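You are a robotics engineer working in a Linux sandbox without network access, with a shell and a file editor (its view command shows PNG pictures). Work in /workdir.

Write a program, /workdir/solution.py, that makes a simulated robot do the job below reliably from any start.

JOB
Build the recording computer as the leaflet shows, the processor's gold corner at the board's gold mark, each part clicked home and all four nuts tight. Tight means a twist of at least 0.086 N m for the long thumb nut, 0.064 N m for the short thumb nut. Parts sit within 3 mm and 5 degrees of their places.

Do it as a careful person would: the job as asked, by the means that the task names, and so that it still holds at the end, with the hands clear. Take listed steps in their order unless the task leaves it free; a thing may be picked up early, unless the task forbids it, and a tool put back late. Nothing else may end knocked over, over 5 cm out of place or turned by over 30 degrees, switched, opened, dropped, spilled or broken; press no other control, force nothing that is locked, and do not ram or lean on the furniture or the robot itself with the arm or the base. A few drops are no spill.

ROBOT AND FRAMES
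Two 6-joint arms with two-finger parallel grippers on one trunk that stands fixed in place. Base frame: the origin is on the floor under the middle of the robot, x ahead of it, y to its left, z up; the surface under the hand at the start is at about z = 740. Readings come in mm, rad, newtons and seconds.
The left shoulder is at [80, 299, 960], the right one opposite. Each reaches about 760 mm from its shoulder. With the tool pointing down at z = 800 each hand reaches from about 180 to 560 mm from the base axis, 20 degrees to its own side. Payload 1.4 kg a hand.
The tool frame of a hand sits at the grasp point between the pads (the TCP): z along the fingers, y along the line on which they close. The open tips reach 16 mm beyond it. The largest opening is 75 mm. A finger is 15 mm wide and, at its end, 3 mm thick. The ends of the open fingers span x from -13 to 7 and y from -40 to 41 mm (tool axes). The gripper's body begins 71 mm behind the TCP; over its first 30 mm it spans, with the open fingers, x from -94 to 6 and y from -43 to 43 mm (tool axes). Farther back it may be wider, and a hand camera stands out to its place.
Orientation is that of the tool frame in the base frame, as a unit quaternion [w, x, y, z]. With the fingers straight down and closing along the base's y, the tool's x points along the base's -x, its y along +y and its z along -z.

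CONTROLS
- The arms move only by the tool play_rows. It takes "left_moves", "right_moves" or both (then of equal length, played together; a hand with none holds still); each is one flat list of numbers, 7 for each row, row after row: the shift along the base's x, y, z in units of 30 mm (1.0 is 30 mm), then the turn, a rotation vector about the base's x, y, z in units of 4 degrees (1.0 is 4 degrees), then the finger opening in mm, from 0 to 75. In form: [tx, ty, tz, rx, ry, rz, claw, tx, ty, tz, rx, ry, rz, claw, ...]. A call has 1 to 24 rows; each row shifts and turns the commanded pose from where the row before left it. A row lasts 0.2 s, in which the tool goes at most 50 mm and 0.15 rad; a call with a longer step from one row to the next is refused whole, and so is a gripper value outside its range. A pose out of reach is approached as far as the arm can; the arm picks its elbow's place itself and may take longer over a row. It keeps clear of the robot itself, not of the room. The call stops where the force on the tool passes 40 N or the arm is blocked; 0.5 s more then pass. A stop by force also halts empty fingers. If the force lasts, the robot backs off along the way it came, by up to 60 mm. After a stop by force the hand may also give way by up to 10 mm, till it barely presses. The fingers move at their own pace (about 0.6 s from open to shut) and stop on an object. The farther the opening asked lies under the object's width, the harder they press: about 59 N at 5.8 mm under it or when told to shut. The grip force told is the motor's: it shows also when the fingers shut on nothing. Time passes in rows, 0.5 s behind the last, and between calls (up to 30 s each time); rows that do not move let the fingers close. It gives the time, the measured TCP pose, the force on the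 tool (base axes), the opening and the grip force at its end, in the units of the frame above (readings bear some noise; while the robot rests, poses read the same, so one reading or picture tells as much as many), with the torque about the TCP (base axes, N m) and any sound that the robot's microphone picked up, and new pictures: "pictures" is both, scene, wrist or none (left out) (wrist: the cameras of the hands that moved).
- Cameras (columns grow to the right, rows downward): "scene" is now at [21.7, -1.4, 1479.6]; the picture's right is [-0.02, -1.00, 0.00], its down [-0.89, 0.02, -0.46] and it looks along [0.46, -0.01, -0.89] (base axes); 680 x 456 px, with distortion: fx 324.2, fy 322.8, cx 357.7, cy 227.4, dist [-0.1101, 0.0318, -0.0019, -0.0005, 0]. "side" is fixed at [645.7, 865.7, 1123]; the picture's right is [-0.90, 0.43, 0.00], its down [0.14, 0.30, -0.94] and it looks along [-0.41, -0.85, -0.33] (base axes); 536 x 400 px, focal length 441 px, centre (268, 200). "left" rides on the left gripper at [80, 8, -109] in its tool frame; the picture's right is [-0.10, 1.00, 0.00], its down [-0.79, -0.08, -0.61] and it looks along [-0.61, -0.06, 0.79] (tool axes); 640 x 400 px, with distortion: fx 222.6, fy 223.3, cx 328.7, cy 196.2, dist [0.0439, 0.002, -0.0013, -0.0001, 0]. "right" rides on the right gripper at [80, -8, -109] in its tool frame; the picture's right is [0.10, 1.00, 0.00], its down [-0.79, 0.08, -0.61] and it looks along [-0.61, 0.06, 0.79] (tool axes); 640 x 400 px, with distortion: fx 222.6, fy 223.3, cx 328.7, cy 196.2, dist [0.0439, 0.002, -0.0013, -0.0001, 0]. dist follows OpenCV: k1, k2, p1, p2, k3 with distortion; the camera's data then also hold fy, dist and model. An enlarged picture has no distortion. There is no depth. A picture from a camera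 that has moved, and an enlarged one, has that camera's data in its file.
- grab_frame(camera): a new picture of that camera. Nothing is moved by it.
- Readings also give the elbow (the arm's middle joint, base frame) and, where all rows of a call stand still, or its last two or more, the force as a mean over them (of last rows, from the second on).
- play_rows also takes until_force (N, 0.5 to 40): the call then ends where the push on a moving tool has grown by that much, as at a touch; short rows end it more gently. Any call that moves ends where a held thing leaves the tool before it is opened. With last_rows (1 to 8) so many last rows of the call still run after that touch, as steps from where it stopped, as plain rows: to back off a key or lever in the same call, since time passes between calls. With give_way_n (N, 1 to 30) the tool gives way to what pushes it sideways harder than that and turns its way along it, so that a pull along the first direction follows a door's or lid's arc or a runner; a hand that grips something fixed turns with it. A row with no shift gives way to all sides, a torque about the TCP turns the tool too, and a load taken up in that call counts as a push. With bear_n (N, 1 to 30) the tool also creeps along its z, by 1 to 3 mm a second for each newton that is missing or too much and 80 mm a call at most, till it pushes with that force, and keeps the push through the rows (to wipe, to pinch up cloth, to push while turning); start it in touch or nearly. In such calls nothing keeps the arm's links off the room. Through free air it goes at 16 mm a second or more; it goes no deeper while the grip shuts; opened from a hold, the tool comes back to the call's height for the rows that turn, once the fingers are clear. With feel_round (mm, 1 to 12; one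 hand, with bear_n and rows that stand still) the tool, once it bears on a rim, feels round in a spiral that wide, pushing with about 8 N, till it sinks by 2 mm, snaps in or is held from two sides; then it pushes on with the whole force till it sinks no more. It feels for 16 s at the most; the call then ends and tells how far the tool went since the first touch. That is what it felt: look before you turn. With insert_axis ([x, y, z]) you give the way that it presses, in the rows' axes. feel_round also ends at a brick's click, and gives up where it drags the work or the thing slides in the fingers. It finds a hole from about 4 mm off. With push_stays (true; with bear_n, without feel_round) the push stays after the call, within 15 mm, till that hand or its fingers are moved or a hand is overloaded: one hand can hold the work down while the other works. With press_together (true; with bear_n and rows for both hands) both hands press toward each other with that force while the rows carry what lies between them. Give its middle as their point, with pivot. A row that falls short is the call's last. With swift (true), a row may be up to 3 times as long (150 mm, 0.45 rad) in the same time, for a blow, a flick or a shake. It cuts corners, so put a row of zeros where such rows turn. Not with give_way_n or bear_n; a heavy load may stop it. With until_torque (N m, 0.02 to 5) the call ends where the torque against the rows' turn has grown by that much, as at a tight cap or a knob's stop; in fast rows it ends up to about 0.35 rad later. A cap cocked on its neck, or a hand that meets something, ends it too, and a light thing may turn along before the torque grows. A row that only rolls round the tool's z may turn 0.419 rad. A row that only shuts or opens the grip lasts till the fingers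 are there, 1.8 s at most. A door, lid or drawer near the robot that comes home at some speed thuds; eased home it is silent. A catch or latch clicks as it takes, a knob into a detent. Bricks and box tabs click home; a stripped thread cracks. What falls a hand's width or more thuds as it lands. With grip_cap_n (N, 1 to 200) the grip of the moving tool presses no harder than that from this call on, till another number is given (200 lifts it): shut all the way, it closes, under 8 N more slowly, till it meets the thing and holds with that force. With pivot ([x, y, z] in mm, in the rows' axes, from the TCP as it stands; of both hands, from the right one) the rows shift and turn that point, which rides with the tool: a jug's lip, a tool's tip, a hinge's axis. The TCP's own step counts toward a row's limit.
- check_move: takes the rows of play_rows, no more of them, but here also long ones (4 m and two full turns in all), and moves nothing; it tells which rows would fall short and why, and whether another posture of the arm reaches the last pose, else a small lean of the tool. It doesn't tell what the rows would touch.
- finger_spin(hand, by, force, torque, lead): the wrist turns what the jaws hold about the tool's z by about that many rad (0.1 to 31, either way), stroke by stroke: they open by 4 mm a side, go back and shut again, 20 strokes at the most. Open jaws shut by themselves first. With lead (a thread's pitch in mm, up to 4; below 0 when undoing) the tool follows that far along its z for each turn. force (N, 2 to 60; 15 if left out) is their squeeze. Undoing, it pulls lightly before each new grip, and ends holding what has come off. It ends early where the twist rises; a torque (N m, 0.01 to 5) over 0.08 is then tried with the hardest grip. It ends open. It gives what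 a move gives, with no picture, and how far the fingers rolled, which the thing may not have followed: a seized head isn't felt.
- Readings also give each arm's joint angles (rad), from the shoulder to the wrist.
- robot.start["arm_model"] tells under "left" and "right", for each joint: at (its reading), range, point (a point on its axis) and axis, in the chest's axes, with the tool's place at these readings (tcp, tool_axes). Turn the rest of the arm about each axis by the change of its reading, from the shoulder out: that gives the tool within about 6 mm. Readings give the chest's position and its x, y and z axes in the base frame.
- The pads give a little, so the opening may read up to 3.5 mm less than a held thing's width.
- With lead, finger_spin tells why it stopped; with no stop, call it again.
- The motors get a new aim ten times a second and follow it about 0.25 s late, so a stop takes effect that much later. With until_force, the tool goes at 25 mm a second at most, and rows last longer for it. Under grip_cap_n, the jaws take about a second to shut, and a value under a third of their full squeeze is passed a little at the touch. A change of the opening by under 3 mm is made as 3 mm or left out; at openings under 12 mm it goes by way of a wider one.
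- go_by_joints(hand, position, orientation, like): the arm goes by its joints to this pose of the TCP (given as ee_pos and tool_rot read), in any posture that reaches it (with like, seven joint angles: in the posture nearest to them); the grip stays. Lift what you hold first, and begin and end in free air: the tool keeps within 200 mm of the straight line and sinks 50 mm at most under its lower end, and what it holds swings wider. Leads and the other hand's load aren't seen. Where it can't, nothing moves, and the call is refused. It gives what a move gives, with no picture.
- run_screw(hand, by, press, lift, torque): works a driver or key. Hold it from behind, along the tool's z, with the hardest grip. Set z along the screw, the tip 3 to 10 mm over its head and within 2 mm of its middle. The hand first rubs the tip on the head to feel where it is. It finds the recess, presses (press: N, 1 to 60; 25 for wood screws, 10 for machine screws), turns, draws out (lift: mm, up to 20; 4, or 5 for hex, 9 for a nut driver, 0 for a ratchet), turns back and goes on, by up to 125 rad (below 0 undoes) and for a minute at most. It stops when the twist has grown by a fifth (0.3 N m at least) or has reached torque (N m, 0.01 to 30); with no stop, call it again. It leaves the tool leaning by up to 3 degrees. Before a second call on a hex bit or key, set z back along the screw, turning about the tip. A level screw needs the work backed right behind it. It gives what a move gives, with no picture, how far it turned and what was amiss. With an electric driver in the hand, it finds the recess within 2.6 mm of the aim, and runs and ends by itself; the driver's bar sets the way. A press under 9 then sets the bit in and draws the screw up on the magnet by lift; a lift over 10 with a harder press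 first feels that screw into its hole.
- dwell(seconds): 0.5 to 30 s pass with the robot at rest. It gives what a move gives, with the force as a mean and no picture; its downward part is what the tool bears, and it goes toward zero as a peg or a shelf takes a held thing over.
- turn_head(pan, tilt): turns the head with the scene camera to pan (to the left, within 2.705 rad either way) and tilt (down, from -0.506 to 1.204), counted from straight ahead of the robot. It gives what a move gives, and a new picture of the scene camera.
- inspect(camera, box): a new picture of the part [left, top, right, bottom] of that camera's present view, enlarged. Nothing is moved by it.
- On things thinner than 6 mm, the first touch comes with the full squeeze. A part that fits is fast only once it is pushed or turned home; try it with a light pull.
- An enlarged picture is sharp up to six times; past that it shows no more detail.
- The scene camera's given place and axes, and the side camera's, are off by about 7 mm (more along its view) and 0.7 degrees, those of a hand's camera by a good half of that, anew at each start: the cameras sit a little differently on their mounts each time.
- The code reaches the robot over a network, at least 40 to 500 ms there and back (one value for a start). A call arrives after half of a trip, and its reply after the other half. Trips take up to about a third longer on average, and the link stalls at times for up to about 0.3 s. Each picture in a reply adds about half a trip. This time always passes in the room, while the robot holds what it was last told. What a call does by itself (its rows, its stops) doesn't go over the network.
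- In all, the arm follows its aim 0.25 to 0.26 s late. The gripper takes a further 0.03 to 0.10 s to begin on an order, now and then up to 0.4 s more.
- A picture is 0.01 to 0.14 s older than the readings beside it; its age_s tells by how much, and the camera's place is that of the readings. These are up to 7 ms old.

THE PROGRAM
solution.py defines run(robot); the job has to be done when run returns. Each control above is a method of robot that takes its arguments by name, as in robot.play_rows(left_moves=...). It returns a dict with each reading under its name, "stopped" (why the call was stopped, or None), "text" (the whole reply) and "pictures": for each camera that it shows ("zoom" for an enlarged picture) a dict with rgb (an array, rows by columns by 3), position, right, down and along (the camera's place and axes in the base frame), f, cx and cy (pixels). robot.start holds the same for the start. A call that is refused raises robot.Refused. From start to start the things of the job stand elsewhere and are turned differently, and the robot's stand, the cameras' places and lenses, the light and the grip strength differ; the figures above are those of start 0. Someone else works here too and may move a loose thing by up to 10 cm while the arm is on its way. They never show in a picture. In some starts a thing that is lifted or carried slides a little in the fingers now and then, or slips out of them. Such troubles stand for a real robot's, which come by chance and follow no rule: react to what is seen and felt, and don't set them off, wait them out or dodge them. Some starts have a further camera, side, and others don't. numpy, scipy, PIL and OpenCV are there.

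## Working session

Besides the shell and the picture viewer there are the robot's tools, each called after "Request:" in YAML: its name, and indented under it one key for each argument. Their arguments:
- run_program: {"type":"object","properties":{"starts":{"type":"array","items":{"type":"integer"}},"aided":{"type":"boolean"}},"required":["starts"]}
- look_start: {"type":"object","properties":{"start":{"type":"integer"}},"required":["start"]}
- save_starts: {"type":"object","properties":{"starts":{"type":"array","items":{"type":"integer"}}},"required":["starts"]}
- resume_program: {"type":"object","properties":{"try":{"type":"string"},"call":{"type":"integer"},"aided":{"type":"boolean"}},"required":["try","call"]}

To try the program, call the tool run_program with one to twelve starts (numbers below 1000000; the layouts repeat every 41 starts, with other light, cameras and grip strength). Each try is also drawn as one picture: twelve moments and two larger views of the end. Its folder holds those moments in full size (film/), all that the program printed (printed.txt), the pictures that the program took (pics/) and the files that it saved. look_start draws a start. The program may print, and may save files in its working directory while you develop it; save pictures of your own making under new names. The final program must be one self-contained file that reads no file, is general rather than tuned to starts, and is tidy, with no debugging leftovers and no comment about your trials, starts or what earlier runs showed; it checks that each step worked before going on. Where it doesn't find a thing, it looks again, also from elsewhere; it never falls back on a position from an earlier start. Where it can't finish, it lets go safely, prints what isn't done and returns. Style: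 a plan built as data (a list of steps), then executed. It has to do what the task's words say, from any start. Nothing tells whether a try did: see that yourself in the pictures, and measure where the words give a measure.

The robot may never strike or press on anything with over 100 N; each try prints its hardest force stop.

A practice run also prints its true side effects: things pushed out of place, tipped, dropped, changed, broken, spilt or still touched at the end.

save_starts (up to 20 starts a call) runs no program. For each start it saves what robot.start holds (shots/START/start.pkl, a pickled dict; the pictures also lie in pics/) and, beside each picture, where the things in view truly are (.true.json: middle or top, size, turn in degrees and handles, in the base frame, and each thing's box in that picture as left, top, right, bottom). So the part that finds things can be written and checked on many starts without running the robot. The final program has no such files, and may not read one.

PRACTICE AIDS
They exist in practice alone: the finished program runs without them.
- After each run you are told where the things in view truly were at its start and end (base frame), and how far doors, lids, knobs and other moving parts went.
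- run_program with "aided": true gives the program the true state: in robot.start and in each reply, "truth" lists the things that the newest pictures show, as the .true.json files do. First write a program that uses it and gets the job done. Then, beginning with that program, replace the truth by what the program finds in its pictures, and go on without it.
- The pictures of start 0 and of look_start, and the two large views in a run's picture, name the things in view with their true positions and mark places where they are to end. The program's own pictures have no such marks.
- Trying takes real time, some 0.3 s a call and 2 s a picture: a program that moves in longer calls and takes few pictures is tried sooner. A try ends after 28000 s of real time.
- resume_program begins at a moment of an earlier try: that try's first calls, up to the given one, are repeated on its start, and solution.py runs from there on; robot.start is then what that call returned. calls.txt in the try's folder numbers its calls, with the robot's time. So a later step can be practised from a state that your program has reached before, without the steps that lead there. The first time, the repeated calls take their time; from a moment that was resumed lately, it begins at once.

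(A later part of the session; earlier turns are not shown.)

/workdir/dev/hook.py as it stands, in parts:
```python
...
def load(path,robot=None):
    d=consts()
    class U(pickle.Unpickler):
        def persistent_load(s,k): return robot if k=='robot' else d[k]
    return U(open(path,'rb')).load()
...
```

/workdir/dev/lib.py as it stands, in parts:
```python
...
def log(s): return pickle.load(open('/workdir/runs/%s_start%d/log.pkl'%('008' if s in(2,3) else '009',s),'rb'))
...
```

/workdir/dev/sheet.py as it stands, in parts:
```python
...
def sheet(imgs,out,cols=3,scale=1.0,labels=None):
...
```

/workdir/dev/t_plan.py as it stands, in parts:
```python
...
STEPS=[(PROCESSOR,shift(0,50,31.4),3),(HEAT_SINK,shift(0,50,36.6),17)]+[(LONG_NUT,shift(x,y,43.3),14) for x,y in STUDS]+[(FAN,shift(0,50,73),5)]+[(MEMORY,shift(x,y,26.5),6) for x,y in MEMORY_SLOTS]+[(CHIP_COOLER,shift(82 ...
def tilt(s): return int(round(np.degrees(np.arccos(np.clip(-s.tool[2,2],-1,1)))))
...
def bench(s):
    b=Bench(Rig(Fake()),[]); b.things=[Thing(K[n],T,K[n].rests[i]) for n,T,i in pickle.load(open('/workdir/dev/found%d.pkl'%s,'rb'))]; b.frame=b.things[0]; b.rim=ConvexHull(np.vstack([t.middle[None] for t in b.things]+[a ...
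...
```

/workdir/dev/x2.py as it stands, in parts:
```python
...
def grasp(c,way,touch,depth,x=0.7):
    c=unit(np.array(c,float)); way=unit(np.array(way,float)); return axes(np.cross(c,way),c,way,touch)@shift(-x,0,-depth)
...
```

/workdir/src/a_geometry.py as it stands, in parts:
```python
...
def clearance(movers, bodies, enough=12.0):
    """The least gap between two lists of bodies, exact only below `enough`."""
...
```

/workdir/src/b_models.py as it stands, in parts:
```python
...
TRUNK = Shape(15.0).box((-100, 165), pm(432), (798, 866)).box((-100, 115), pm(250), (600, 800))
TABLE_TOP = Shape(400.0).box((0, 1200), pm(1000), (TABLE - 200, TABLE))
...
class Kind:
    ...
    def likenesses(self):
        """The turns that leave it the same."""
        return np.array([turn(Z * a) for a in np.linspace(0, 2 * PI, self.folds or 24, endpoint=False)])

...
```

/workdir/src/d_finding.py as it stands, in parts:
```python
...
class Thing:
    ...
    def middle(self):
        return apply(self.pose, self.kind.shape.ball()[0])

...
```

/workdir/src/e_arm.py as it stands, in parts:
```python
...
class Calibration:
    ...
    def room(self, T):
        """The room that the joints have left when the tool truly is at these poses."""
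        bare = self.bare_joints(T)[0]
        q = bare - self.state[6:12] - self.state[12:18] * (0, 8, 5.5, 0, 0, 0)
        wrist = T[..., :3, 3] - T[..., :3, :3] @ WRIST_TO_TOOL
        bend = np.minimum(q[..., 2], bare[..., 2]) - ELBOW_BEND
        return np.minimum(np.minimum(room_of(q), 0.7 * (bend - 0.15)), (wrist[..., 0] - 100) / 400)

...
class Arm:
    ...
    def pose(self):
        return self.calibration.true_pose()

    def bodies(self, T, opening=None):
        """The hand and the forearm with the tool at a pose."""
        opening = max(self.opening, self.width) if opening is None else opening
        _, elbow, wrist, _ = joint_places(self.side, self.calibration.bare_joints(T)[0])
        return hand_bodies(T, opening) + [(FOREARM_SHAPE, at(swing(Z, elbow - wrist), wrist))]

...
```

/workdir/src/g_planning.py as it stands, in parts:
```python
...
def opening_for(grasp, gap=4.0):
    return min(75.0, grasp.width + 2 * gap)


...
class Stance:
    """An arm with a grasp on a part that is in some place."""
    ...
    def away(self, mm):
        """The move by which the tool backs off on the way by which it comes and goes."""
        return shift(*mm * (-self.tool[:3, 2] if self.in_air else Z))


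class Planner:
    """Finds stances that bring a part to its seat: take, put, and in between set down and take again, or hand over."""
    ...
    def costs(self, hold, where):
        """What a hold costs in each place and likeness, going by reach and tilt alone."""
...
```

```bash
cd /workdir && cat dev/hook.py dev/x1.py dev/x2.py dev/t_plan.py dev/t_find.py dev/ov.py dev/lib.py; ls runs shots ck
```

```text
"""dev helpers: checkpoints, logging"""
import sys,os,time,pickle,copyreg,hashlib; sys.path.insert(0,'/workdir/src'); sys.path.insert(0,'/workdir/dev')
import numpy as np, cv2
cv2.setNumThreads(1)
np.set_printoptions(precision=2,suppress=True,linewidth=170)
import b_models as M
class Spy:
    def __init__(s,robot,n=0): s.r=robot; s.n=n; s.start=robot.start; s.Refused=robot.Refused; s.truth=robot.start.get('truth'); s.t=robot.start.get('time')
    def __getattr__(s,k):
        if k.startswith('__'): raise AttributeError(k)
        def f(**a):
            s.n+=1; r=getattr(s.r,k)(**a)
            if r.get('truth'): s.truth=r['truth']
            s.t=r.get('time',s.t); s.last=r
            return r
        return f
def consts():
    d={}
    for k,v in vars(M).items():
        if isinstance(v,(M.Kind,M.Shape)): d[k]=v
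        if isinstance(v,M.Kind):
            for i,r in enumerate(v.rests): d['%s.%d'%(k,i)]=r
            d[k+'.shape']=v.shape
    return d
def dump(obj,path):
    ids={id(v):k for k,v in consts().items()}
    class P(pickle.Pickler):
        def persistent_id(s,o): return 'robot' if isinstance(o,Spy) else ids.get(id(o))
    with open(path,'wb') as f: P(f).dump(obj)
def load(path,robot=None):
    d=consts()
    class U(pickle.Unpickler):
        def persistent_load(s,k): return robot if k=='robot' else d[k]
    return U(open(path,'rb')).load()
import glob
def key(r): return '_'.join('%.1f'%v for v in np.r_[r['time'],r['left_ee_pos'],r['right_ee_pos']])
os.makedirs('/workdir/ck',exist_ok=True)
def checkpoint(obj,rig,name=''):
    r=rig.call('dwell',seconds=0.5); dump((obj,rig.robot.n),'/workdir/ck/%s.pkl'%key(r)); print('CHECKPOINT',name,'call',rig.robot.n,flush=True)
def restore(robot):
    if not robot.start.get('time'): return None
    v=lambda k:np.array(k.split('_'),float); me=v(key(robot.start))
    d,f=min((np.linalg.norm(v(os.path.basename(f)[:-4])-me)-1e-5*(os.path.getmtime(f)-time.time()),f) for f in glob.glob('/workdir/ck/*.pkl'))
    if d>2: print('restore off by',d)
    obj,robot.n=load(f,robot); return obj
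src=open('/workdir/dev/meas.py').read()
from c_vision import *
exec(src[src.index('def draw'):src.index('def shows')])
count=[0]
def shot(picture,bodies,name,**k):
    count[0]+=1; cv2.imwrite('o%03d_%s.jpg'%(count[0],name),draw(picture,bodies,**k)[...,::-1])
if '/runs/' in os.getcwd():
    import builtins; _log=open('log.txt','a'); _print=builtins.print
    def _p(*a,**k): k['file']=_log; k['flush']=True; _print(*a,**k)
    builtins.print=_p
from hook import *
from f_bench import *
KINDS=[SOUND]+[MEMORY]*4+[CHIP_COOLER,FAN,GRAPHICS,HEAT_SINK,DRIVE,DRIVE,SHORT_NUT,SHORT_NUT,PROCESSOR,LONG_NUT,LONG_NUT]
def down(yaw,p,tilt=0): return at(turn(Z*yaw)@turn(Y*(PI-tilt)),p)
def begin(robot):
    robot=Spy(robot); b=restore(robot)
    if b: return b
    rig=Rig(robot); b=Bench(rig)
    for a in rig.arms: a.go(down(0.3*-a.side,[200,-560*a.side,1000]),40)
    b.survey(KINDS); print([(t.kind.name,round(t.score,2)) for t in b.things])
    for a in rig.arms:
        a.go(down(0.5*a.side,[330,-330*a.side,950]),40); print('mount',a.find_mount(),a.mount[:3,3]); b.look(a)
        for yaw,p,tilt in ((-0.5,[420,400,930],0.3),(1.2,[360,200,930],0),(0.5,[330,330,950],0)):
            a.go(down(yaw*a.side,np.array(p)*[1,-a.side,1],tilt),40); T=a.pose; b.look(a); print(np.array(apart(T,a.pose)))
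    checkpoint(b,rig,'survey'); return b
from x1 import *
from g_planning import *
from t_plan import desc,STEPS
def grasp(c,way,touch,depth,x=0.7):
    c=unit(np.array(c,float)); way=unit(np.array(way,float)); return axes(np.cross(c,way),c,way,touch)@shift(-x,0,-depth)
def about(frame,pose,info):
    R=frame[:3,:3].T; A=np.vstack([np.c_[R,0*R],R@rigid_slopes(frame[None,:3,3],pose[:3,3])[0]]); return A.T@info@A
def st(A,B):
    s=step_to(A,B); return np.r_[np.degrees(s[:3]),s[3:]]
def transit(a,T,b):
    o=[x for x in b.rig.arms if x is not a][0]; a.trail*=0; a.command=a.reading; t0=time.process_time()
    way=find_way(a,T,b.bodies(a.held)+[(TRUNK,np.eye(4))]+o.bodies(o.pose,o.opening))
    r=a.play([tool_pose(a.side,q) for q in way]); print('way',len(way),'%.1fs'%(time.process_time()-t0),r['stopped'],np.array(apart(a.pose,T)))
def park(b,a): transit(a,down(0.3*-a.side,[200,-560*a.side,1000]),b)
def route(b,t,goal,rise):
    p=Planner(b,t,b.frame.pose@goal,rise); r=p.route(); print(t.kind.name,desc(r),p.cost); return r
def choose(a,poses):
    r=[min(a.calibration.joints(T)[1] for T in Ts) for Ts in poses]; print('rooms',np.array(r)); return int(np.argmax(r))
def see(b,a,t,reach=(4,2,1),name=''):
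    p=b.look(a); z=b.close_up(a,t.surround(6)); g=t.pose
    t.pose,share,info=fit(t.kind.shape,t.pose,[z],b.bodies(t),spread([1.5,1.5,5],[4,4,2]),reach)
    print('see',t.kind.name,'%.2f'%share,st(g,t.pose)); shot(z,[t.body],'see'+name)
def see_held(b,a,pics,reach=(2.5,1.2,0.7)):
    t=a.held; g=a.hold
    T,share,info=fit(t.kind.shape,a.pose@a.hold,pics,b.bodies(t),about(a.pose,t.pose,spread([.7,3,.7],[2,.5,2])),reach,a.pose@a.nominal)
    a.hold=inv(a.pose)@T; a.update(); print('held %.2f'%share,st(a.nominal,a.hold),'sd',np.sqrt(np.diag(np.linalg.inv(info)))[3:])
def pick(b,a,t,G,width,gap=4,force=200,lift=30):
    a.opening=min(75,width+2*gap); transit(a,shift(z=30)@t.pose@G,b); see(b,a,t)
    a.go(shift(z=14)@t.pose@G); a.settle(shift(z=14)@t.pose@G,1); see(b,a,t,(2,1))
    a.go(t.pose@G,6); a.settle(t.pose@G); print('at',st(t.pose@G,a.pose)); r=a.grip(0,force); print('grip',a.width,a.read('gripper_force'))
    h=inv(a.pose)@t.pose; n=inv(G); d=step_to(n,h); a.nominal=a.hold=nudged(n,d*[0,1,0,1,0,1]); a.held=t
    a.go(shift(z=lift)@a.pose,8); z=b.close_up(a,t.surround(6)); see_held(b,a,[z]); shot(z,[t.body],'held')
def watch(b,a,goal):
    t=a.held; p=b.look(a); g=b.frame.pose
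    z=b.close_up(a,np.vstack([t.surround(6),apply(g@goal,t.kind.shape.wire)]))
    T,share,_=fit(FRAME.shape,g,[p,z],b.bodies(b.frame),spread([.1,.1,.5],[1,1,.3]),(2,1,.6))
    see_held(b,a,[z]); e=st(T@goal,t.pose); print('frame %.2f'%share,st(g,T),'err',e); shot(z,[t.body,(FRAME.shape,T)],'watch')
    return T
def align(b,a,goal,heights):
    transit(a,shift(z=heights[0])@b.frame.pose@goal@inv(a.hold),b)
    for z in heights[1:]:
        F=watch(b,a,goal); T=shift(z=z)@F@goal@inv(a.hold); a.go(T,6); a.settle(T,0.5)
    return watch(b,a,goal)
def say(a,r,*x): print('>>',*x,'|',[l for l in r['text'].split('\n') if not l.startswith(('left','right','chest','head','time'))],'z %.1f'%a.pose[2,3],'F',a.read('force'),'w',a.width,'t',r['time'],flush=True)
def true(b,name):
    b.head_picture([0,0,680,456]); print('TRUE',[(t['centre'],t['yaw'],t['tilt']) for t in b.rig.robot.truth if name in t['name']])
def find(b,kind,i=0): return [t for t in b.things if t.kind is kind][i]
def release(b,a,opening,up=50):
    relieve(a); a.held=None; a.command=a.reading; a.trail*=0; a.grip(opening); a.go(shift(z=up)@a.pose,8)
def fetch(b,t,goal,rise,force=200):
    r=route(b,t,goal,rise)
    for o in b.rig.arms:
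        if o is not r[0].arm and abs(o.pose[1,3])<500: park(b,o)
    for k in range(0,len(r),2):
        a=r[k].arm; pick(b,a,t,r[k].likeness@r[k].grasp.pose,r[k].grasp.width,force=force)
        if k+2<len(r):
            T=r[k+1].tool@inv(r[k].likeness@r[k].grasp.pose)@inv(a.hold); transit(a,shift(z=30)@T,b); b.look(a); a.go(shift(z=4)@T); a.settle(shift(z=4)@T)
            a.go(shift(z=-4)@T,1.5,until_force=5); t.pose=T@a.hold; release(b,a,r[k].grasp.width+8,30)
    return a,goal@r[-1].likeness@inv(r[-2].likeness),r[-1].grasp.width
def install(b,t,goal,rise,forces=(20,28),feel=3):
    a,goal,w=fetch(b,t,goal,rise)
    align(b,a,goal,(rise+30,rise+8,rise+2)); a.goal=goal; checkpoint(b,b.rig,'aligned '+t.kind.name)
    r=a.play([a.command]*2,bear_n=12,feel_round=feel,insert_axis=[0,0,-1]); say(a,r,'feel'); watch(b,a,goal)
    for n in forces:
        r=a.play([a.command]*6,bear_n=n,insert_axis=[0,0,-1]); say(a,r,n); watch(b,a,goal)
    release(b,a,w+6,40); true(b,t.kind.name.split()[-1]); t.pose=b.frame.pose@goal; see(b,a,t); print('seat err',st(goal,inv(b.frame.pose)@t.pose)); t.pose=b.frame.pose@goal; t.done=True
    checkpoint(b,b.rig,'done '+t.kind.name)

def relieve(a):
    f=a.read('force')[2]
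    if f>5: say(a,a.play([shift(z=min(40,4+1.3*f))@a.command],until_force=2),'relieve')
    a.command=a.reading; a.trail*=0
def around(T,P,phi): return shift(*P)@turn(Z*phi)@shift(*-P)@T
def span(b,a,t,T,P):
    obs=b.bodies(t)+[(TRUNK,np.eye(4))]; out=[]
    for s in (1,-1):
        phi=0
        while abs(phi)<2.5:
            U=around(T,P,phi+s*0.1)
            if a.calibration.room(U)<0.05 or clearance(a.bodies(U,32),obs,3)<2: break
            phi+=s*0.1
        out.append(phi)
    return out
def nut(b,t):
    b.head_picture([0,0,680,456]); c=[x for x in b.rig.robot.truth if 'nut' in x['name'] and norm(x['centre']-t.middle)<15]
    return (c[0]['centre'][2],c[0]['yaw'],c[0]['tilt']) if c else None
def stroke(b,a,t,T,P,hi,lo,force,dz=0):
    T=shift(z=dz)@T; n=int(np.ceil((hi-lo)/0.12)); phis=np.linspace(hi,lo,n+1)
    now=yaw_of(a.pose@inv(T)); m=int(np.ceil(abs(hi-now)/0.12))+1
    a.follow([around(T,P,f) for f in np.linspace(now,hi,m+1)[1:]],30); a.grip(0,force)
    r=a.follow([around(T,P,f) for f in phis[1:]]); s=[l for l in r['text'].split('\n') if not l.startswith(('left','right','chest','head','time'))]
    out=(s,'F',a.read('force'),'M',a.read('wrist_torque'),'g',a.read('gripper_force'),a.width,'dz %.1f'%(a.pose[2,3]-T[2,3])); a.grip(30); print(force,'%.0f'%np.degrees(hi-lo),nut(b,t),*out,r['time'],flush=True)

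def inst2(b,t,goal,rise,forces=(8,12,16,20,24,28),up=40,ck=True):
    a,goal,w=fetch(b,t,goal,rise)
    align(b,a,goal,(rise+30,rise+8,rise+2)); a.goal=goal; a.w=w; checkpoint(b,b.rig,'aligned '+t.kind.name)
    press2(b,a,t,goal,w,forces,up)
def press2(b,a,t,goal,w,forces,up=40):
    for n in forces:
        r=a.play([a.command]*6,bear_n=n,insert_axis=[0,0,-1]); say(a,r,n,'part z %.1f'%(inv(b.frame.pose)@t.pose)[2,3])
    watch(b,a,goal); print('  part',(inv(b.frame.pose)@t.pose)[:3,3])
    release(b,a,w+6,up); true(b,t.kind.name.split()[-1]); t.pose=b.frame.pose@goal; see(b,a,t); print('seat err',st(goal,inv(b.frame.pose)@t.pose)); t.pose=b.frame.pose@goal; t.done=True
    checkpoint(b,b.rig,'done '+t.kind.name)
def feel(b,a,t,goal,w,up=40,n=26,wide=3):
    r=a.play([a.command]*2,bear_n=n,feel_round=wide,insert_axis=[0,0,-1]); say(a,r,'feel','part z %.1f'%(inv(b.frame.pose)@t.pose)[2,3]); print({k:v for k,v in r.items() if 'heard' in k or 'sound' in k})
    press2(b,a,t,goal,w,() if 'snap' in r['text'] else (20,28),up)
def inst3(b,t,goal,rise,up=40):
    a,goal,w=fetch(b,t,goal,rise)
    align(b,a,goal,(rise+30,rise+8,rise+3,rise+2)); a.goal=goal; a.w=w; checkpoint(b,b.rig,'aligned '+t.kind.name)
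    press2(b,a,t,goal,w,(8,12,16,20,24,28),up)
def side(b,p,half,name,cam='side'):
    lens=b.rig.lenses[cam]; P=b.head if cam=='scene' else lens.pose
    s=b.rig.inspect(cam,lens.box(apply(inv(P),[p-half,p+half]),0)); count[0]+=1; cv2.imwrite('o%03d_%s.jpg'%(count[0],name),s['rgb'][...,::-1])
from hook import *
from g_planning import *
import b_models as M
class Fake:
    def __init__(s): s.start=pickle.load(open('/workdir/shots/0/start.pkl','rb'))
K={v.name:v for k,v in vars(M).items() if isinstance(v,Kind)}
STEPS=[(PROCESSOR,shift(0,50,31.4),3),(HEAT_SINK,shift(0,50,36.6),17)]+[(LONG_NUT,shift(x,y,43.3),14) for x,y in STUDS]+[(FAN,shift(0,50,73),5)]+[(MEMORY,shift(x,y,26.5),6) for x,y in MEMORY_SLOTS]+[(CHIP_COOLER,shift(82,-82,26.4),5),(GRAPHICS,shift(*POSTS[0],29),11),(SOUND,shift(*POSTS[1],29),11)]+[(SHORT_NUT,shift(x,y,92),10) for x,y in POSTS]+[(DRIVE,shift(x,y,13)@turn(Z*PI),20) for x,y in BAYS]
def tilt(s): return int(round(np.degrees(np.arccos(np.clip(-s.tool[2,2],-1,1)))))
def desc(r): return ' '.join('%s%s%d'%(s.arm.hand[0].upper(),'a' if s.in_air else '',tilt(s)) for s in r) if r else 'NONE'
def bench(s):
    b=Bench(Rig(Fake()),[]); b.things=[Thing(K[n],T,K[n].rests[i]) for n,T,i in pickle.load(open('/workdir/dev/found%d.pkl'%s,'rb'))]; b.frame=b.things[0]; b.rim=ConvexHull(np.vstack([t.middle[None] for t in b.things]+[apply(b.frame.pose,FRAME.shape.corners[0]*.9)])[:,:2]).equations; return b
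if __name__=='__main__':
  for s in eval(sys.argv[1]):
    b=bench(s); done=[]; out=[]; t00=time.time()
    for kind,seat,rise in STEPS:
        c=[t for t in b.things if t.kind is kind and t not in done]
        if not c: out.append(kind.name[:3]+' ?'); continue
        t=c[0]; t0=time.time(); p=Planner(b,t,b.frame.pose@seat,rise); cost,r=p.route()
        out.append('%s %s (%.1f%s)'%(kind.name[:3],desc(r),cost,'' if r else ' %d/%d'%(len(p.ends('start',p.holds)),len(p.ends('seat',p.holds))))+(' %.0fs'%(time.time()-t0) if time.time()-t0>5 else '')); t.pose=b.frame.pose@seat; done.append(t)
        if kind.folds==0: k=Planner(b,t,t.pose,0).stroke(); out[-1]+=' tw '+('%s/%.0f'%(desc([k[0]]),np.degrees(k[1])) if k else 'NONE')
    print(s,b.frame.pose[:2,3].round(),round(np.degrees(yaw_of(b.frame.pose))),'%.0fs'%(time.time()-t00),' | '.join(out),flush=True)
from lib import *
from d_finding import *
cv2.setNumThreads(1)
NAMES={'frame':'open computer frame','fan':'cooling fan','long nut':'long thumb nut','short nut':'short thumb nut'}
ims=[]
for s in eval(sys.argv[1]):
    M=mosaic([pic(q) for q in log(s) if q['tag']=='tile']); tr=truth(s); t0=time.time()
    f=Finder(M,[(TRUNK,np.eye(4))]); fr=f.find(FRAME); B=flat(*fr.pose[:2,3],yaw_of(fr.pose)); M.pose=B@inv(fr.pose)@M.pose; fr.pose=B
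    t=[x for x in tr if 'frame' in x['name']][0]; off=np.r_[np.array(t['centre'][:2])-apply(B,[18,0,0])[:2],0]
    f=Finder(M,[(TRUNK,np.eye(4)),fr.body]); lf=f.find(LEAFLET_FOOT,[np.array([B[0,3]+280,0,TABLE])],220,0.3); lf.kind=LEAFLET; f.bodies.append(lf.body)
    P=f.parts([SOUND]+[MEMORY]*4+[CHIP_COOLER,FAN,GRAPHICS,HEAT_SINK,DRIVE,DRIVE,SHORT_NUT,SHORT_NUT,PROCESSOR,LONG_NUT,LONG_NUT]); th=[fr,lf]+P+f.furniture(fr,P); out=[]
    for x in th:
        k=x.kind; c=[t for t in tr if t['name']==NAMES.get(k.name,k.name)]; e=''
        if c:
            t=min(c,key=lambda t:norm(x.middle+off-t['centre'])); d=norm(x.middle+off-t['centre']); tilt=np.degrees(np.arccos(np.clip(x.pose[2,2],-1,1)))
            if (d>15 and not(k is DRIVE and 30<d<42)) or abs(tilt-t['tilt'])>5: e=' ERR(%.0f,%.0f/%d)'%(d,tilt,t['tilt'])
        if e or x.score<0.6: out.append('%s %.2f%s'%(k.name,x.score,e))
    print(s,len(P),len(th),'%.0fs'%(time.time()-t0),', '.join(out),flush=True)
    pickle.dump([(x.kind.name,x.pose,x.kind.rests.index(x.rest) if x.rest in x.kind.rests else 0) for x in th],open('found%d.pkl'%s,'wb'))
    c=M.cut(np.array([[160,-520,740],[160,560,740],[760,620,740],[760,-550,740]]),1.3); ims.append(draw(c,[x.body for x in th]))
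sheet(ims[:4],'/workdir/v/%s.png'%sys.argv[2],2,0.9)
import sys,glob,cv2
from sheet import sheet
d=sorted(glob.glob('/workdir/runs/%s*'%sys.argv[1]))[-1]; fs=sorted(glob.glob(d+'/o*.jpg'))
idx=list(eval(sys.argv[2])) if len(sys.argv)>2 else range(len(fs))
fs=[fs[i] for i in idx if i<len(fs)]
sheet([cv2.imread(f)[...,::-1] for f in fs],'/workdir/v/s.png',int(sys.argv[3]) if len(sys.argv)>3 else 3,float(sys.argv[4]) if len(sys.argv)>4 else 0.7,[f.split('/')[-1][1:-4] for f in fs]); print(len(glob.glob(d+'/o*.jpg')))
import sys,time,pickle,json,glob; sys.path.insert(0,'/workdir/src'); sys.path.insert(0,'/workdir/dev')
from c_vision import *
from sheet import sheet
np.set_printoptions(precision=2,suppress=True,linewidth=170)
src=open('/workdir/dev/meas.py').read(); exec(src[src.index('def draw'):])
def pic(q,pose=None): return Picture(q['rgb'],q['f'],(q['cx'],q['cy']),camera_pose(q) if pose is None else pose)
STARTS=[0,1,2,3,4,5,6,7,8,9,10,11,12,14]
def log(s): return pickle.load(open('/workdir/runs/%s_start%d/log.pkl'%('008' if s in(2,3) else '009',s),'rb'))
def truth(s):
    d={}
    for f in glob.glob(f'/workdir/shots/{s}/pics/*.true.json'):
        for t in json.load(open(f))['things']: d[(t['name'],tuple(t['centre']))]=t
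    return list(d.values())
def save(im,name='s'): cv2.imwrite('/workdir/v/%s.png'%name,im[...,::-1])
ck:
100.1_199.4_552.0_1002.3_432.8_-366.5_810.7.pkl
1035.5_197.6_550.0_1003.3_411.5_-85.7_864.0.pkl
1054.8_197.7_549.9_1003.6_412.1_-85.5_876.6.pkl
131.1_197.7_549.4_1002.2_314.5_-239.4_787.3.pkl
160.9_197.7_549.3_1002.2_429.2_58.1_796.1.pkl
188.7_197.9_549.4_1002.2_430.4_62.0_820.3.pkl
231.5_197.9_549.4_1002.2_427.5_56.4_834.6.pkl
263.7_197.9_549.4_1002.2_429.5_60.6_835.5.pkl
309.2_197.9_549.4_1002.2_429.2_6.3_848.9.pkl
333.2_197.9_549.4_1002.2_429.2_6.2_836.4.pkl
494.4_197.9_549.3_1002.2_428.8_7.6_834.1.pkl
673.5_197.9_549.3_1002.2_427.1_8.6_834.5.pkl
71.1_325.3_327.6_949.0_327.8_-331.6_946.6.pkl
712.8_197.9_549.3_1002.2_427.8_57.6_846.3.pkl
731.9_197.9_549.3_1002.2_430.8_57.1_874.7.pkl
775.5_197.9_549.3_1002.2_297.7_-27.1_796.1.pkl
794.5_197.9_549.3_1002.2_298.2_-26.0_829.0.pkl
844.9_422.0_139.6_812.0_199.4_-561.2_1000.0.pkl
862.0_419.2_140.9_836.5_200.0_-561.4_1000.3.pkl
864.0_421.2_140.7_841.0_199.6_-561.3_1000.1.pkl
905.5_315.2_126.1_838.0_200.0_-561.4_1000.2.pkl
924.8_316.7_126.8_866.4_200.3_-561.7_1000.2.pkl
969.7_272.7_140.9_839.9_200.3_-561.7_1000.1.pkl
988.6_273.4_142.2_866.5_200.5_-561.9_1000.1.pkl

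runs:
002_start0
003_start0
004_start0
005_start0
006_start0
007_start0
008_start1
008_start2
008_start3
008_start4
009_start0
009_start1
009_start10
009_start11
009_start12
009_start14
009_start4
009_start5
009_start6
009_start7
009_start8
009_start9
010_start0
010_start1
011_start0
012_start0
013_start0
014_start0
015_start0
016_start0
017_start0
018_start0
019_start0
020_start0
021_start0
022_start0
023_start0
024_start0

shots:
0
1
10
11
12
13
14
15
16
17
18
19
2
3
4
5
6
7
8
9
```

```bash
cd /workdir/dev && cat /tmp/p0 /tmp/p1 2>/dev/null | cut -c1-700; timeout 500 python t_find.py "[8,12,14,3]" sheetA
```

```text
0 [383.  60.] -89 40s pro R15 R15 R15 R15 (3.6) | hea R15 R15 (0.2) | lon L0 L0 (0.1) tw L0/195 | lon R0 R0 (0.0) tw L15/195 | fan R15 R15 (0.5) | mem L16 L15 (0.2) | mem L15 L15 (0.2) | mem L1 L0 (0.0) | mem L15 L15 (0.2) | chi R30 R30 (0.7) | gra L2 L0 (0.0) | sou L0 L0 (0.0) | sho R30 R30 (0.8) tw L0/195 | sho R30 R30 (0.8) tw L0/195 | dri R1 R0 (4.7) | dri R0 R0 (0.0)
1 [466.  40.] -97 57s pro L45 L45 (2.9) | hea R45 R45 (1.7) | lon L15 L15 (0.2) tw L15/165 | lon R15 R15 (0.2) tw R30/135 | fan R30 R30 (1.1) | mem L15 L15 (0.2) | mem L30 L30 (0.7) | mem L15 L15 (0.2) | mem L30 L30 (0.7) | chi R45 R45 (1.7) | gra L1 La39 Ra57 Ra48 La70 L0 (8.2) 24s | sou L0 L0 (0.0) | sho L30 L30 (0.8) tw L0/195 | sho R30 R30 (1.0) tw L0/195 | dri R15 R15 (4.7) | dri R15 R15 (0.2)
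2 [312. 148.] -94 44s pro R15 R15 (0.9) | hea R30 R30 (0.7) | lon L0 L0 (0.0) tw L0/195 | lon L0 L0 (0.0) tw L0/195 | fan R15 R15 (0.8) | mem L15 L15 (0.2) | mem L15 L15 (0.2) 5s | mem L15 L15 (0.2) | mem L15 L15 (0.2) 5s | chi R0 R0 (0.0) | gra L0 L0 (0.0) | sou L10 La45 Ra48 R30 (5.7) | sho L30 L30 (0.8) tw L0/195 | sho L15 L15 (0.4) tw L0/195 | dri R15 R15 (2.5) | dri R0 R0 (0.0)
3 [326. 134.] -4 45s pro R15 R15 (0.6) | hea R30 R30 (0.7) | lon R15 R15 (0.2) tw L0/195 | lon L0 L0 (0.0) tw L0/195 | fan R30 R30 (1.0) | mem L15 L15 (0.3) | mem L15 L15 (0.3) | mem L3 L0 (0.0) 5s | mem L3 L0 (0.0) | chi R0 R0 (0.2) | gra L2 L0 (0.0) | sou NONE (inf 0/27) | sho R0 R0 (0.0) tw L15/75 | sho ? | dri R45 R45 (1.7) | dri R60 R60 (3.0)
4 [401.  57.] 180 77s pro R0 R0 (0.3) | hea R0 R0 (0.0) | lon R0 R0 (0.0) tw L15/195 | lon R0 R0 (0.0) tw L0/195 | fan R15 R15 (0.4) | mem L15 L15 (0.2) | mem L16 L15 (0.2) 5s | mem L16 L15 (0.6) | mem L16 L15 (0.2) 5s | chi R15 R15 (0.2) | gra L1 La46 Ra66 R30 (8.9) 34s | sou L0 L0 (0.0) | sho R45 R45 (1.7) tw L30/135 | sho R15 R15 L15 L15 (2.3) tw L15/150 | dri R0 R0 (0.0) | dri R0 R0 (0.0)
5 [400. 152.] 13 44s pro R15 R15 L0 L0 (2.6) | hea R45 R45 (1.7) | lon L0 L0 (0.0) tw L0/195 | lon L0 L0 (0.0) tw L0/195 | fan R45 R45 (2.0) | mem L4 L0 (0.4) 5s | mem L4 L0 (0.4) | mem L1 L0 (0.0) | mem L4 L0 (0.0) | chi L0 L0 (0.0) | gra L30 La86 Ra50 R30 (6.3) | sou L39 La42 Ra69 R30 (5.2) | sho R0 R0 (0.0) tw L0/195 | sho R0 R0 (0.0) tw L0/195 | dri R60 Ra31 La58 L15 (6.3) | dri R60 Ra31 La58 L15 (6.3)
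6 [403. 153.] 174 70s pro R15 R15 (0.6) | hea L15 L15 (0.2) | lon L0 L0 (0.0) tw L0/195 | lon R23 R60 (3.1) tw L0/195 | fan R15 R15 (0.8) | mem L15 L15 (0.2) 5s | mem L16 L15 (0.2) 7s | mem L5 L0 (0.0) | mem L4 L0 (0.0) 5s | chi R15 R15 L0 L0 (2.1) | gra L15 La45 Ra40 Ra86 La40 L0 (9.0) 24s | sou L0 L0 (0.0) | sho L30 L30 (0.8) tw L15/165 | sho L45 L45 (1.7) tw L15/180 | dri R15 R15 (0.2) | dri R0 R0 (4.5)
7 [450.  94.] -4 95s pro R45 R45 (2.6) | hea R45 R45 (1.7) | lon L0 L0 (0.0) tw L0/195 | lon L0 L0 (0.0) tw L15/195 | fan R45 R45 (2.6) | mem L15 L15 (0.7) | mem L15 L15 (0.6) | mem L15 L15 (0.2) | mem L30 L30 (0.7) | chi R30 R30 (0.7) | gra L0 L0 (0.0) | sou NONE (inf 0/30) | sho R0 R0 (0.0) tw L0/195 | sho R15 R75 (3.6) tw L0/195 | dri R30 Ra47 La85 La88 Ra77 R75 (13.4) 34s | dri NONE (inf 32/2) 24s
8 [442. -33.] -87 44s pro NONE (inf 0/18) | hea R15 R15 (0.2) | lon R15 R15 (0.3) tw L15/165 | lon R0 R0 (0.0) tw R15/195 | fan R15 R15 (0.4) | mem L15 L15 (0.2) | mem L45 L45 (1.7) | mem L15 L15 (0.5) | mem L45 L45 (1.7) | chi R0 R0 (0.0) | gra L1 L0 (0.0) | sou L0 L0 (0.0) | sho R15 R15 (0.2) tw L0/195 | sho R45 R30 R45 R45 (5.7) tw L0/195 | dri R60 Ra50 La74 L60 (7.6) 9s | dri R30 R30 (0.7)
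12 [312. 100.] -99 38s pro NONE (inf 0/42) | hea R15 R15 (0.2) | lon L0 L0 (0.0) tw L0/195 | lon R0 R0 (0.0) tw L0/195 | fan R15 R15 (0.4) | mem L15 L15 (0.2) | mem L16 L15 (0.2) | mem L4 L0 (0.0) | mem L3 L0 (0.0) 5s | chi R0 R0 (0.0) | gra L1 L0 (0.0) | sou L12 La45 Ra45 R15 (5.1) | sho R30 R30 (1.0) tw L0/195 | sho ? | dri R0 R0 (4.7) | dri R15 R15 (0.2)
14 [509. 174.] -79 39s pro NONE (inf 0/14) | hea L45 L45 (2.9) | lon L30 L30 (0.7) tw L15/195 | lon L30 L30 (0.7) tw L30/120 | fan R0 R0 L15 L15 (2.3) | mem L16 L15 (0.2) | mem L30 L30 (0.7) | mem L15 L15 (0.3) | mem L30 L30 (0.7) | chi R15 R15 (0.6) | gra L45 L45 R45 Ra41 La60 L0 (7.2) 6s | sou L15 La73 Ra54 Ra62 La57 L15 (7.7) 8s | sho R1 R0 L45 L45 (3.9) tw L0/195 | sho L30 L30 (0.8) tw L0/195 | dri R75 Ra74 La54 L45 (6.7) | dri R45 R45 (1.7)
9 [409.   7.] -1 47s pro R30 R30 (1.4) | hea R15 R15 (0.2) | lon R0 R0 (0.0) tw L0/195 | lon R15 R15 (0.4) tw L15/195 | fan R15 R15 (0.4) | mem L3 L0 (0.4) | mem L15 L15 (0.7) | mem L3 L0 (0.0) 5s | mem L15 L15 (0.2) | chi R0 R0 (0.0) | gra L0 L0 (0.0) | sou L4 La29 Ra62 R15 (6.0) | sho R30 R45 R30 R60 (5.9) 5s tw L0/195 | sho R0 R0 (0.0) tw L0/195 | dri R60 R60 (3.0) | dri R60 R60 (3.3)
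10 [407.  47.] -88 57s pro R15 R15 (0.7) | hea R15 R15 (0.7) | lon L15 L15 (0.4) tw L0/195 | lon R0 R0 (0.0) tw L15/195 | fan R30 R30 (1.1) | mem L15 L15 (0.2) | mem L16 L15 (0.2) | mem L5 L0 (0.0) | mem L15 L15 (0.4) | chi R15 R15 (0.2) | gra L14 La42 Ra79 R15 (6.5) | sou L0 La51 Ra81 Ra57 La69 L0 (8.0) 19s | sho R30 R30 (0.8) tw L0/195 | sho R15 R15 (0.4) tw L0/195 | dri R0 R0 (0.0) | dri R1 R0 (0.0)
11 [339. -15.] -86 39s pro R0 R0 (0.3) | hea R0 R0 (0.0) | lon R0 R0 (0.0) tw L0/195 | lon R0 R0 (0.0) tw R0/195 | fan R0 R0 (0.1) | mem L15 L15 (0.2) | mem L15 L15 (0.2) | mem L3 L0 (0.0) | mem L15 L15 (0.7) | chi R15 R15 (0.2) | gra L1 L0 (0.0) | sou L0 L0 (0.0) | sho R0 R0 (0.0) tw L0/195 | sho ? | dri R0 R0 (4.5) | dri R0 R0 (0.0)
8 16 22 15s leaflet 0.52, memory rack 0.00, stand 0.00, card rack 0.00
12 15 20 20s leaflet 0.49, sound card 0.60, memory rack 0.00, stand 0.00, card rack 0.00
14 16 22 16s memory rack 0.00, stand 0.00
3 15 21 18s memory rack 0.00, stand 0.00, card rack 0.00
```

View /workdir/v/sheetA.png

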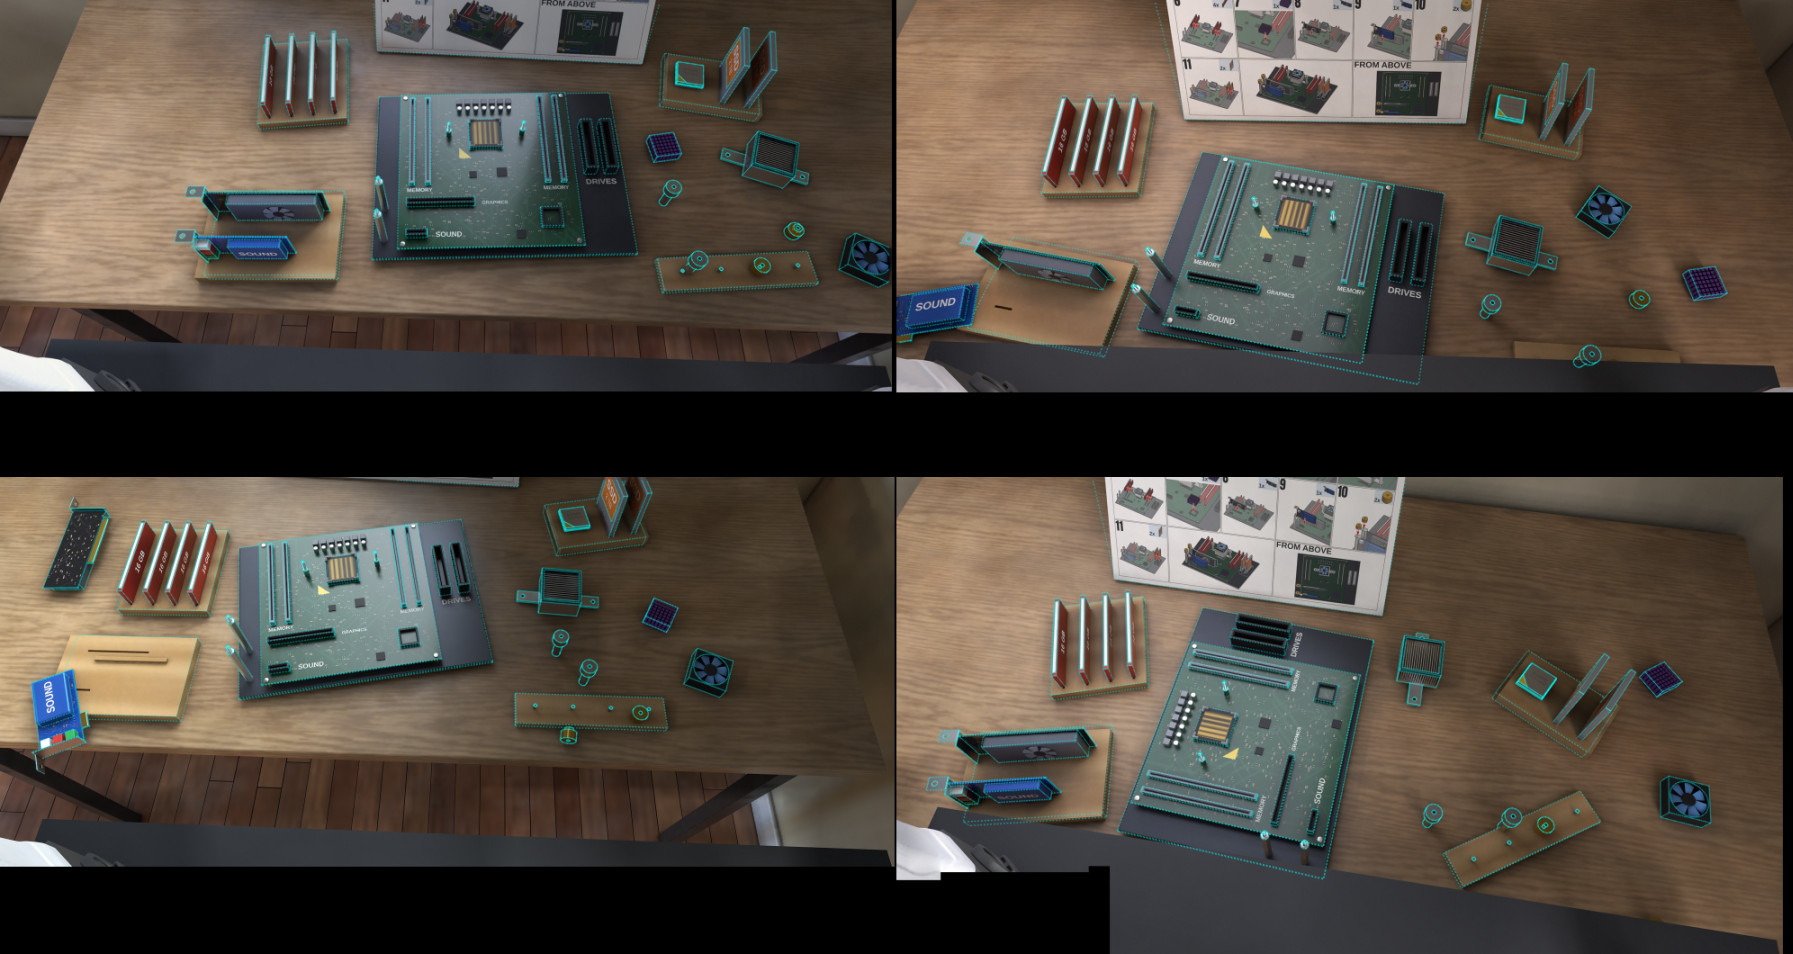

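```bash
cd /workdir/dev && cat > t_why.py <<'E'
from t_plan import *
def why(b,t,seat,rise,where='start',n=14):
    p=Planner(b,t,b.frame.pose@seat,rise); out=[]
    names={id(x.kind.shape):x.kind.name for x in b.things}; names[id(TABLE_TOP)]='table'; names[id(TRUNK)]='trunk'
    for h in p.holds:
        c=p.costs(h,where)[0]
        for k in np.flatnonzero(np.isfinite(c)):
            s=Stance(*h,p.places[where][0],t.kind.likenesses[k]); worst=[]
            for mm in (0,15,30+rise*(where=='seat')):
                B=s.arm.bodies(s.away(mm)@s.tool,opening_for(s.grasp,3))
                for i,m in enumerate(B):
                    for o in p.obstacles: worst.append((clearance([m],[o],12)-(5 if i>1 else -0.8*(mm==0)),['f','f','palm','arm'][i],names[id(o[0])],mm))
            w=min(worst); out.append((round(w[0],1),s.arm.hand[0],tilt(s),round(float(s.arm.calibration.room(s.tool)),2),s.grasp.width,s.grasp.pose[:3,3].round(),*w[1:]))
    out.sort(key=lambda e:-e[0]); print(len(out),t.middle.round(),t.pose[:3,2].round(2)); [print('  ',*o) for o in out[:n]]
if __name__=='__main__':
    for s,i in eval(sys.argv[1]):
        b=bench(s); kind,seat,rise=STEPS[i]; t=[t for t in b.things if t.kind is kind][0]; print(s,kind.name); why(b,t,seat,rise,*sys.argv[2:3],n=7)
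E
python t_why.py "[(8,0),(12,0),(14,0),(3,11),(7,11)]"
```

```text
8 processor
7 [ 607. -338.  769.] [ 0. -0.  1.]
   -1.5 r 30 0.63 40 [ 0. -5. 15.] palm drive 0
   -1.5 r 45 0.92 40 [ 0. -8. 13.] palm drive 0
   -1.5 r 30 0.63 40 [ 0. -5. 17.] palm drive 0
   -1.5 r 45 0.91 40 [ 0. -8. 15.] palm drive 0
   -1.5 r 30 0.63 40 [ 0. -5. 18.] palm drive 0
   -1.5 r 45 0.91 40 [ 0. -8. 16.] palm drive 0
   -6.5 r 60 0.87 40 [  0. -10.  14.] palm chip cooler 0
12 processor
37 [ 546. -210.  769.] [0. 0. 1.]
   -0.5 r 15 0.55 40 [ 0. -2. 18.] palm drive 0
   -0.5 r 15 0.55 40 [ 0. -2. 19.] palm drive 0
   -0.6 r 15 0.55 40 [ 0. -2. 16.] palm drive 0
   -0.6 r 30 0.85 40 [ 0. -5. 15.] palm drive 0
   -0.6 r 45 0.87 40 [ 0. -8. 13.] palm drive 0
   -0.6 r 30 0.85 40 [ 0. -5. 17.] palm drive 0
   -0.6 r 45 0.87 40 [ 0. -8. 15.] palm drive 0
14 processor
3 [ 666. -166.  769.] [ 0. -0.  1.]
   -1.3 r 45 0.58 40 [ 0. -8. 13.] palm drive 0
   -1.3 r 45 0.58 40 [ 0. -8. 15.] palm drive 0
   -1.3 r 45 0.58 40 [ 0. -8. 16.] palm drive 0
3 sound card
32 [198. 423. 780.] [-0. -0.  1.]
   -1.2 l 30 0.33 11.8 [112.  -5.  45.] palm trunk 0
   -3.2 l 45 0.34 11.8 [89. -5. 52.] palm trunk 0
   -3.6 l 45 0.07 11.8 [113.  -5.  44.] palm trunk 0
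   -5.0 l 15 0.31 11.8 [109.  -5.  46.] palm trunk 0
   -6.5 l 45 0.35 11.8 [114.  -5.  43.] palm frame 0
   -6.6 l 45 0.27 11.8 [88. -5. 53.] palm trunk 0
   -6.7 l 30 0.32 11.8 [87. -5. 54.] palm trunk 0
7 sound card
31 [276. 424. 748.] [ 0.9 -0.1  0.3]
   -0.4 l 17 0.33 39 [ 69. -19.  34.] f card rack 0
   -0.4 l 17 0.11 39 [101. -19.  34.] f table 0
   -0.8 l 17 0.32 39 [ 99. -19.  34.] f table 0
   -1.0 l 25 0.12 39 [ 74. -18.  34.] f card rack 0
   -1.0 l 20 0.35 39 [ 96. -18.  34.] f table 0
   -1.4 l 20 0.36 39 [ 66. -18.  34.] f card rack 0
   -1.6 l 25 0.26 39 [ 72. -19.  34.] f card rack 0
```

```bash
cd /workdir/dev && cat m_grip.py; sed -n '/def draw/,/def shows/p' meas.py; cat sheet.py; ls ../runs/010_start0 | head -20; cat ../solution.py | head -30
```

```text
from meas import *
pics,BW=pickle.load(open('world0.pkl','rb')); L=pickle.load(open('../runs/007_start0/log.pkl','rb')); out=pickle.load(open('loc7.pkl','rb')); SIDE=pickle.load(open('side0.pkl','rb'))
M=nudged(inv(L[1]['tcp'])@Picture(L[1]).told,np.r_[rad([-0.07,0.22,0.29]),6.45,-3.3,-2.7])
ims=[]
for k,(i,F) in enumerate(((1,axes(Y,-Z,-X)),(4,axes(X,-Z,Y,(0,20,0))),(10,axes(Y,-Z,-X)))):
    T=out[i][1]@inv(M); p=Picture(L[i+2],SIDE); print(apply(inv(T),p.eye),L[i]['width'])
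    ims.append(plane(p,T@F,(-60,60) if k!=1 else (-90,30),(-25,85),5,0.6))
    if k<2: ims.append(plane(Picture(L[i+1],SIDE),T@F,(-120,120),(-25,195),2.5,0.6,20))
bay=[p for p in pics if shows(p,apply(BW,(158,28,30))) and p.grain(apply(BW,[(158,28,30)]))[0]<0.8]
print([(p.run,p.i) for p in bay])
sheet(ims,'/workdir/v/s.png',3,1)
sheet([plane(p,BW@shift(0,0,32.6),(130,188),(-22,78),5,0.5) for p in bay[:6]],'/workdir/v/t.png',6,1)
def draw(pic,bodies,scale=1,crop=None,col=(0,255,255),size=(420,300)):
    """overlay; crop: world point + mm half width"""
    A=np.array([[scale,0,(scale-1)/2],[0,scale,(scale-1)/2]],float); out=tuple(int(v) for v in pic.size*scale)
    if crop is not None:
        c=pic.project(np.array([crop[0]],float))[0]; s=size[0]/2/(crop[1]/pic.grain(np.array([crop[0]],float))[0])
        A=np.array([[s,0,size[0]/2-s*c[0]],[0,s,size[1]/2-s*c[1]]]); out=size
    im=cv2.warpAffine(pic.rgb,A,out,flags=cv2.INTER_CUBIC)
    for k,(sh,T) in enumerate(bodies):
        _,P,t,w=visible_edges(pic,sh,T,bodies[:k]+bodies[k+1:])
        for a,b in zip(pic.project(P-0.35*t),pic.project(P+0.35*t)):
            cv2.line(im,tuple(int(v) for v in (A@np.r_[a,1])*16),tuple(int(v) for v in (A@np.r_[b,1])*16),col,1,cv2.LINE_AA,4)
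    return im
def shows(pic,P): 
import sys,pickle,numpy as np,cv2
def sheet(imgs,out,cols=3,scale=1.0,labels=None):
    H=max(i.shape[0] for i in imgs); W=max(i.shape[1] for i in imgs)
    rows=(len(imgs)+cols-1)//cols; S=np.zeros((rows*H,cols*W,3),np.uint8)
    for k,i in enumerate(imgs):
        i=np.ascontiguousarray(i).copy()
        if labels: cv2.putText(i,str(labels[k]),(4,16),0,0.55,(255,255,0),2)
        S[k//cols*H:k//cols*H+i.shape[0],k%cols*W:k%cols*W+i.shape[1]]=i
    if scale!=1: S=cv2.resize(S,None,fx=scale,fy=scale,interpolation=cv2.INTER_AREA if scale<1 else cv2.INTER_CUBIC)
    cv2.imwrite(out,S[...,::-1])
if __name__=='__main__':
    L=pickle.load(open(sys.argv[1],'rb'))
    idx=eval(sys.argv[2]) if len(sys.argv)>2 else range(len(L))
    idx=list(idx)
    sheet([L[i]['rgb'] for i in idx],'/workdir/v/s.png',int(sys.argv[3]) if len(sys.argv)>3 else 3,float(sys.argv[4]) if len(sys.argv)>4 else 1,['%d %s'%(i,L[i].get('tag','')) for i in idx])
    print(len(L))
calls.txt
film
film.png
pics
printed.txt
solution.py
stair.pkl
import sys; sys.path.insert(0,'/workdir/dev')
from x2 import *
def run(robot):
    b=begin(robot); a,R=b.rig.arms; t=a.held; T=a.pose
    side(b,t.middle,60,'hover'); a.go(shift(z=15)@T); side(b,t.middle,60,'up')
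    for dx in (-3.5,-2):
        a.go(shift(dx,0,0)@T); a.settle(shift(dx,0,0)@T,0.4); side(b,t.middle,60,'over'); print(st(T,a.pose))
        r=a.go(shift(dx,0,-14)@T,1.5); say(a,r,dx); print(st(T,a.pose)); side(b,t.middle,60,'down')
        r=a.go(shift(dx,0,-26)@T,1.5); say(a,r,dx); print(st(T,a.pose)); side(b,t.middle,60,'pressed'); true(b,'stick')
        if 'snap' in r['text']: break
        a.go(shift(dx,0,3)@T,3)
```

```bash
cd /workdir/dev && cat > t_palm.py <<'E'
import sys; sys.path.insert(0,'/workdir/dev')
from lib import *
L=pickle.load(open('../runs/007_start0/log.pkl','rb'))
print([(i,q.get('tag'),q['rgb'].shape) for i,q in enumerate(L)][:16])
sheet([L[i]['rgb'] for i in (2,3,5,6,11,12)],'/workdir/v/s.png',3,1)
E
python t_palm.py
```

```text
[(0, 'sideboard', (400, 536, 3)), (1, 'own', (397, 640, 3)), (2, 'g', (400, 536, 3)), (3, 'g', (400, 536, 3)), (4, 'own', (397, 640, 3)), (5, 'g', (400, 536, 3)), (6, 'g', (400, 536, 3)), (7, 'own', (397, 640, 3)), (8, 'g', (400, 536, 3)), (9, 'g', (400, 536, 3)), (10, 'own', (397, 640, 3)), (11, 'g', (400, 536, 3)), (12, 'g', (400, 536, 3)), (13, 'w75', (397, 640, 3)), (14, 'w55', (397, 640, 3)), (15, 'w35', (397, 640, 3))]
```

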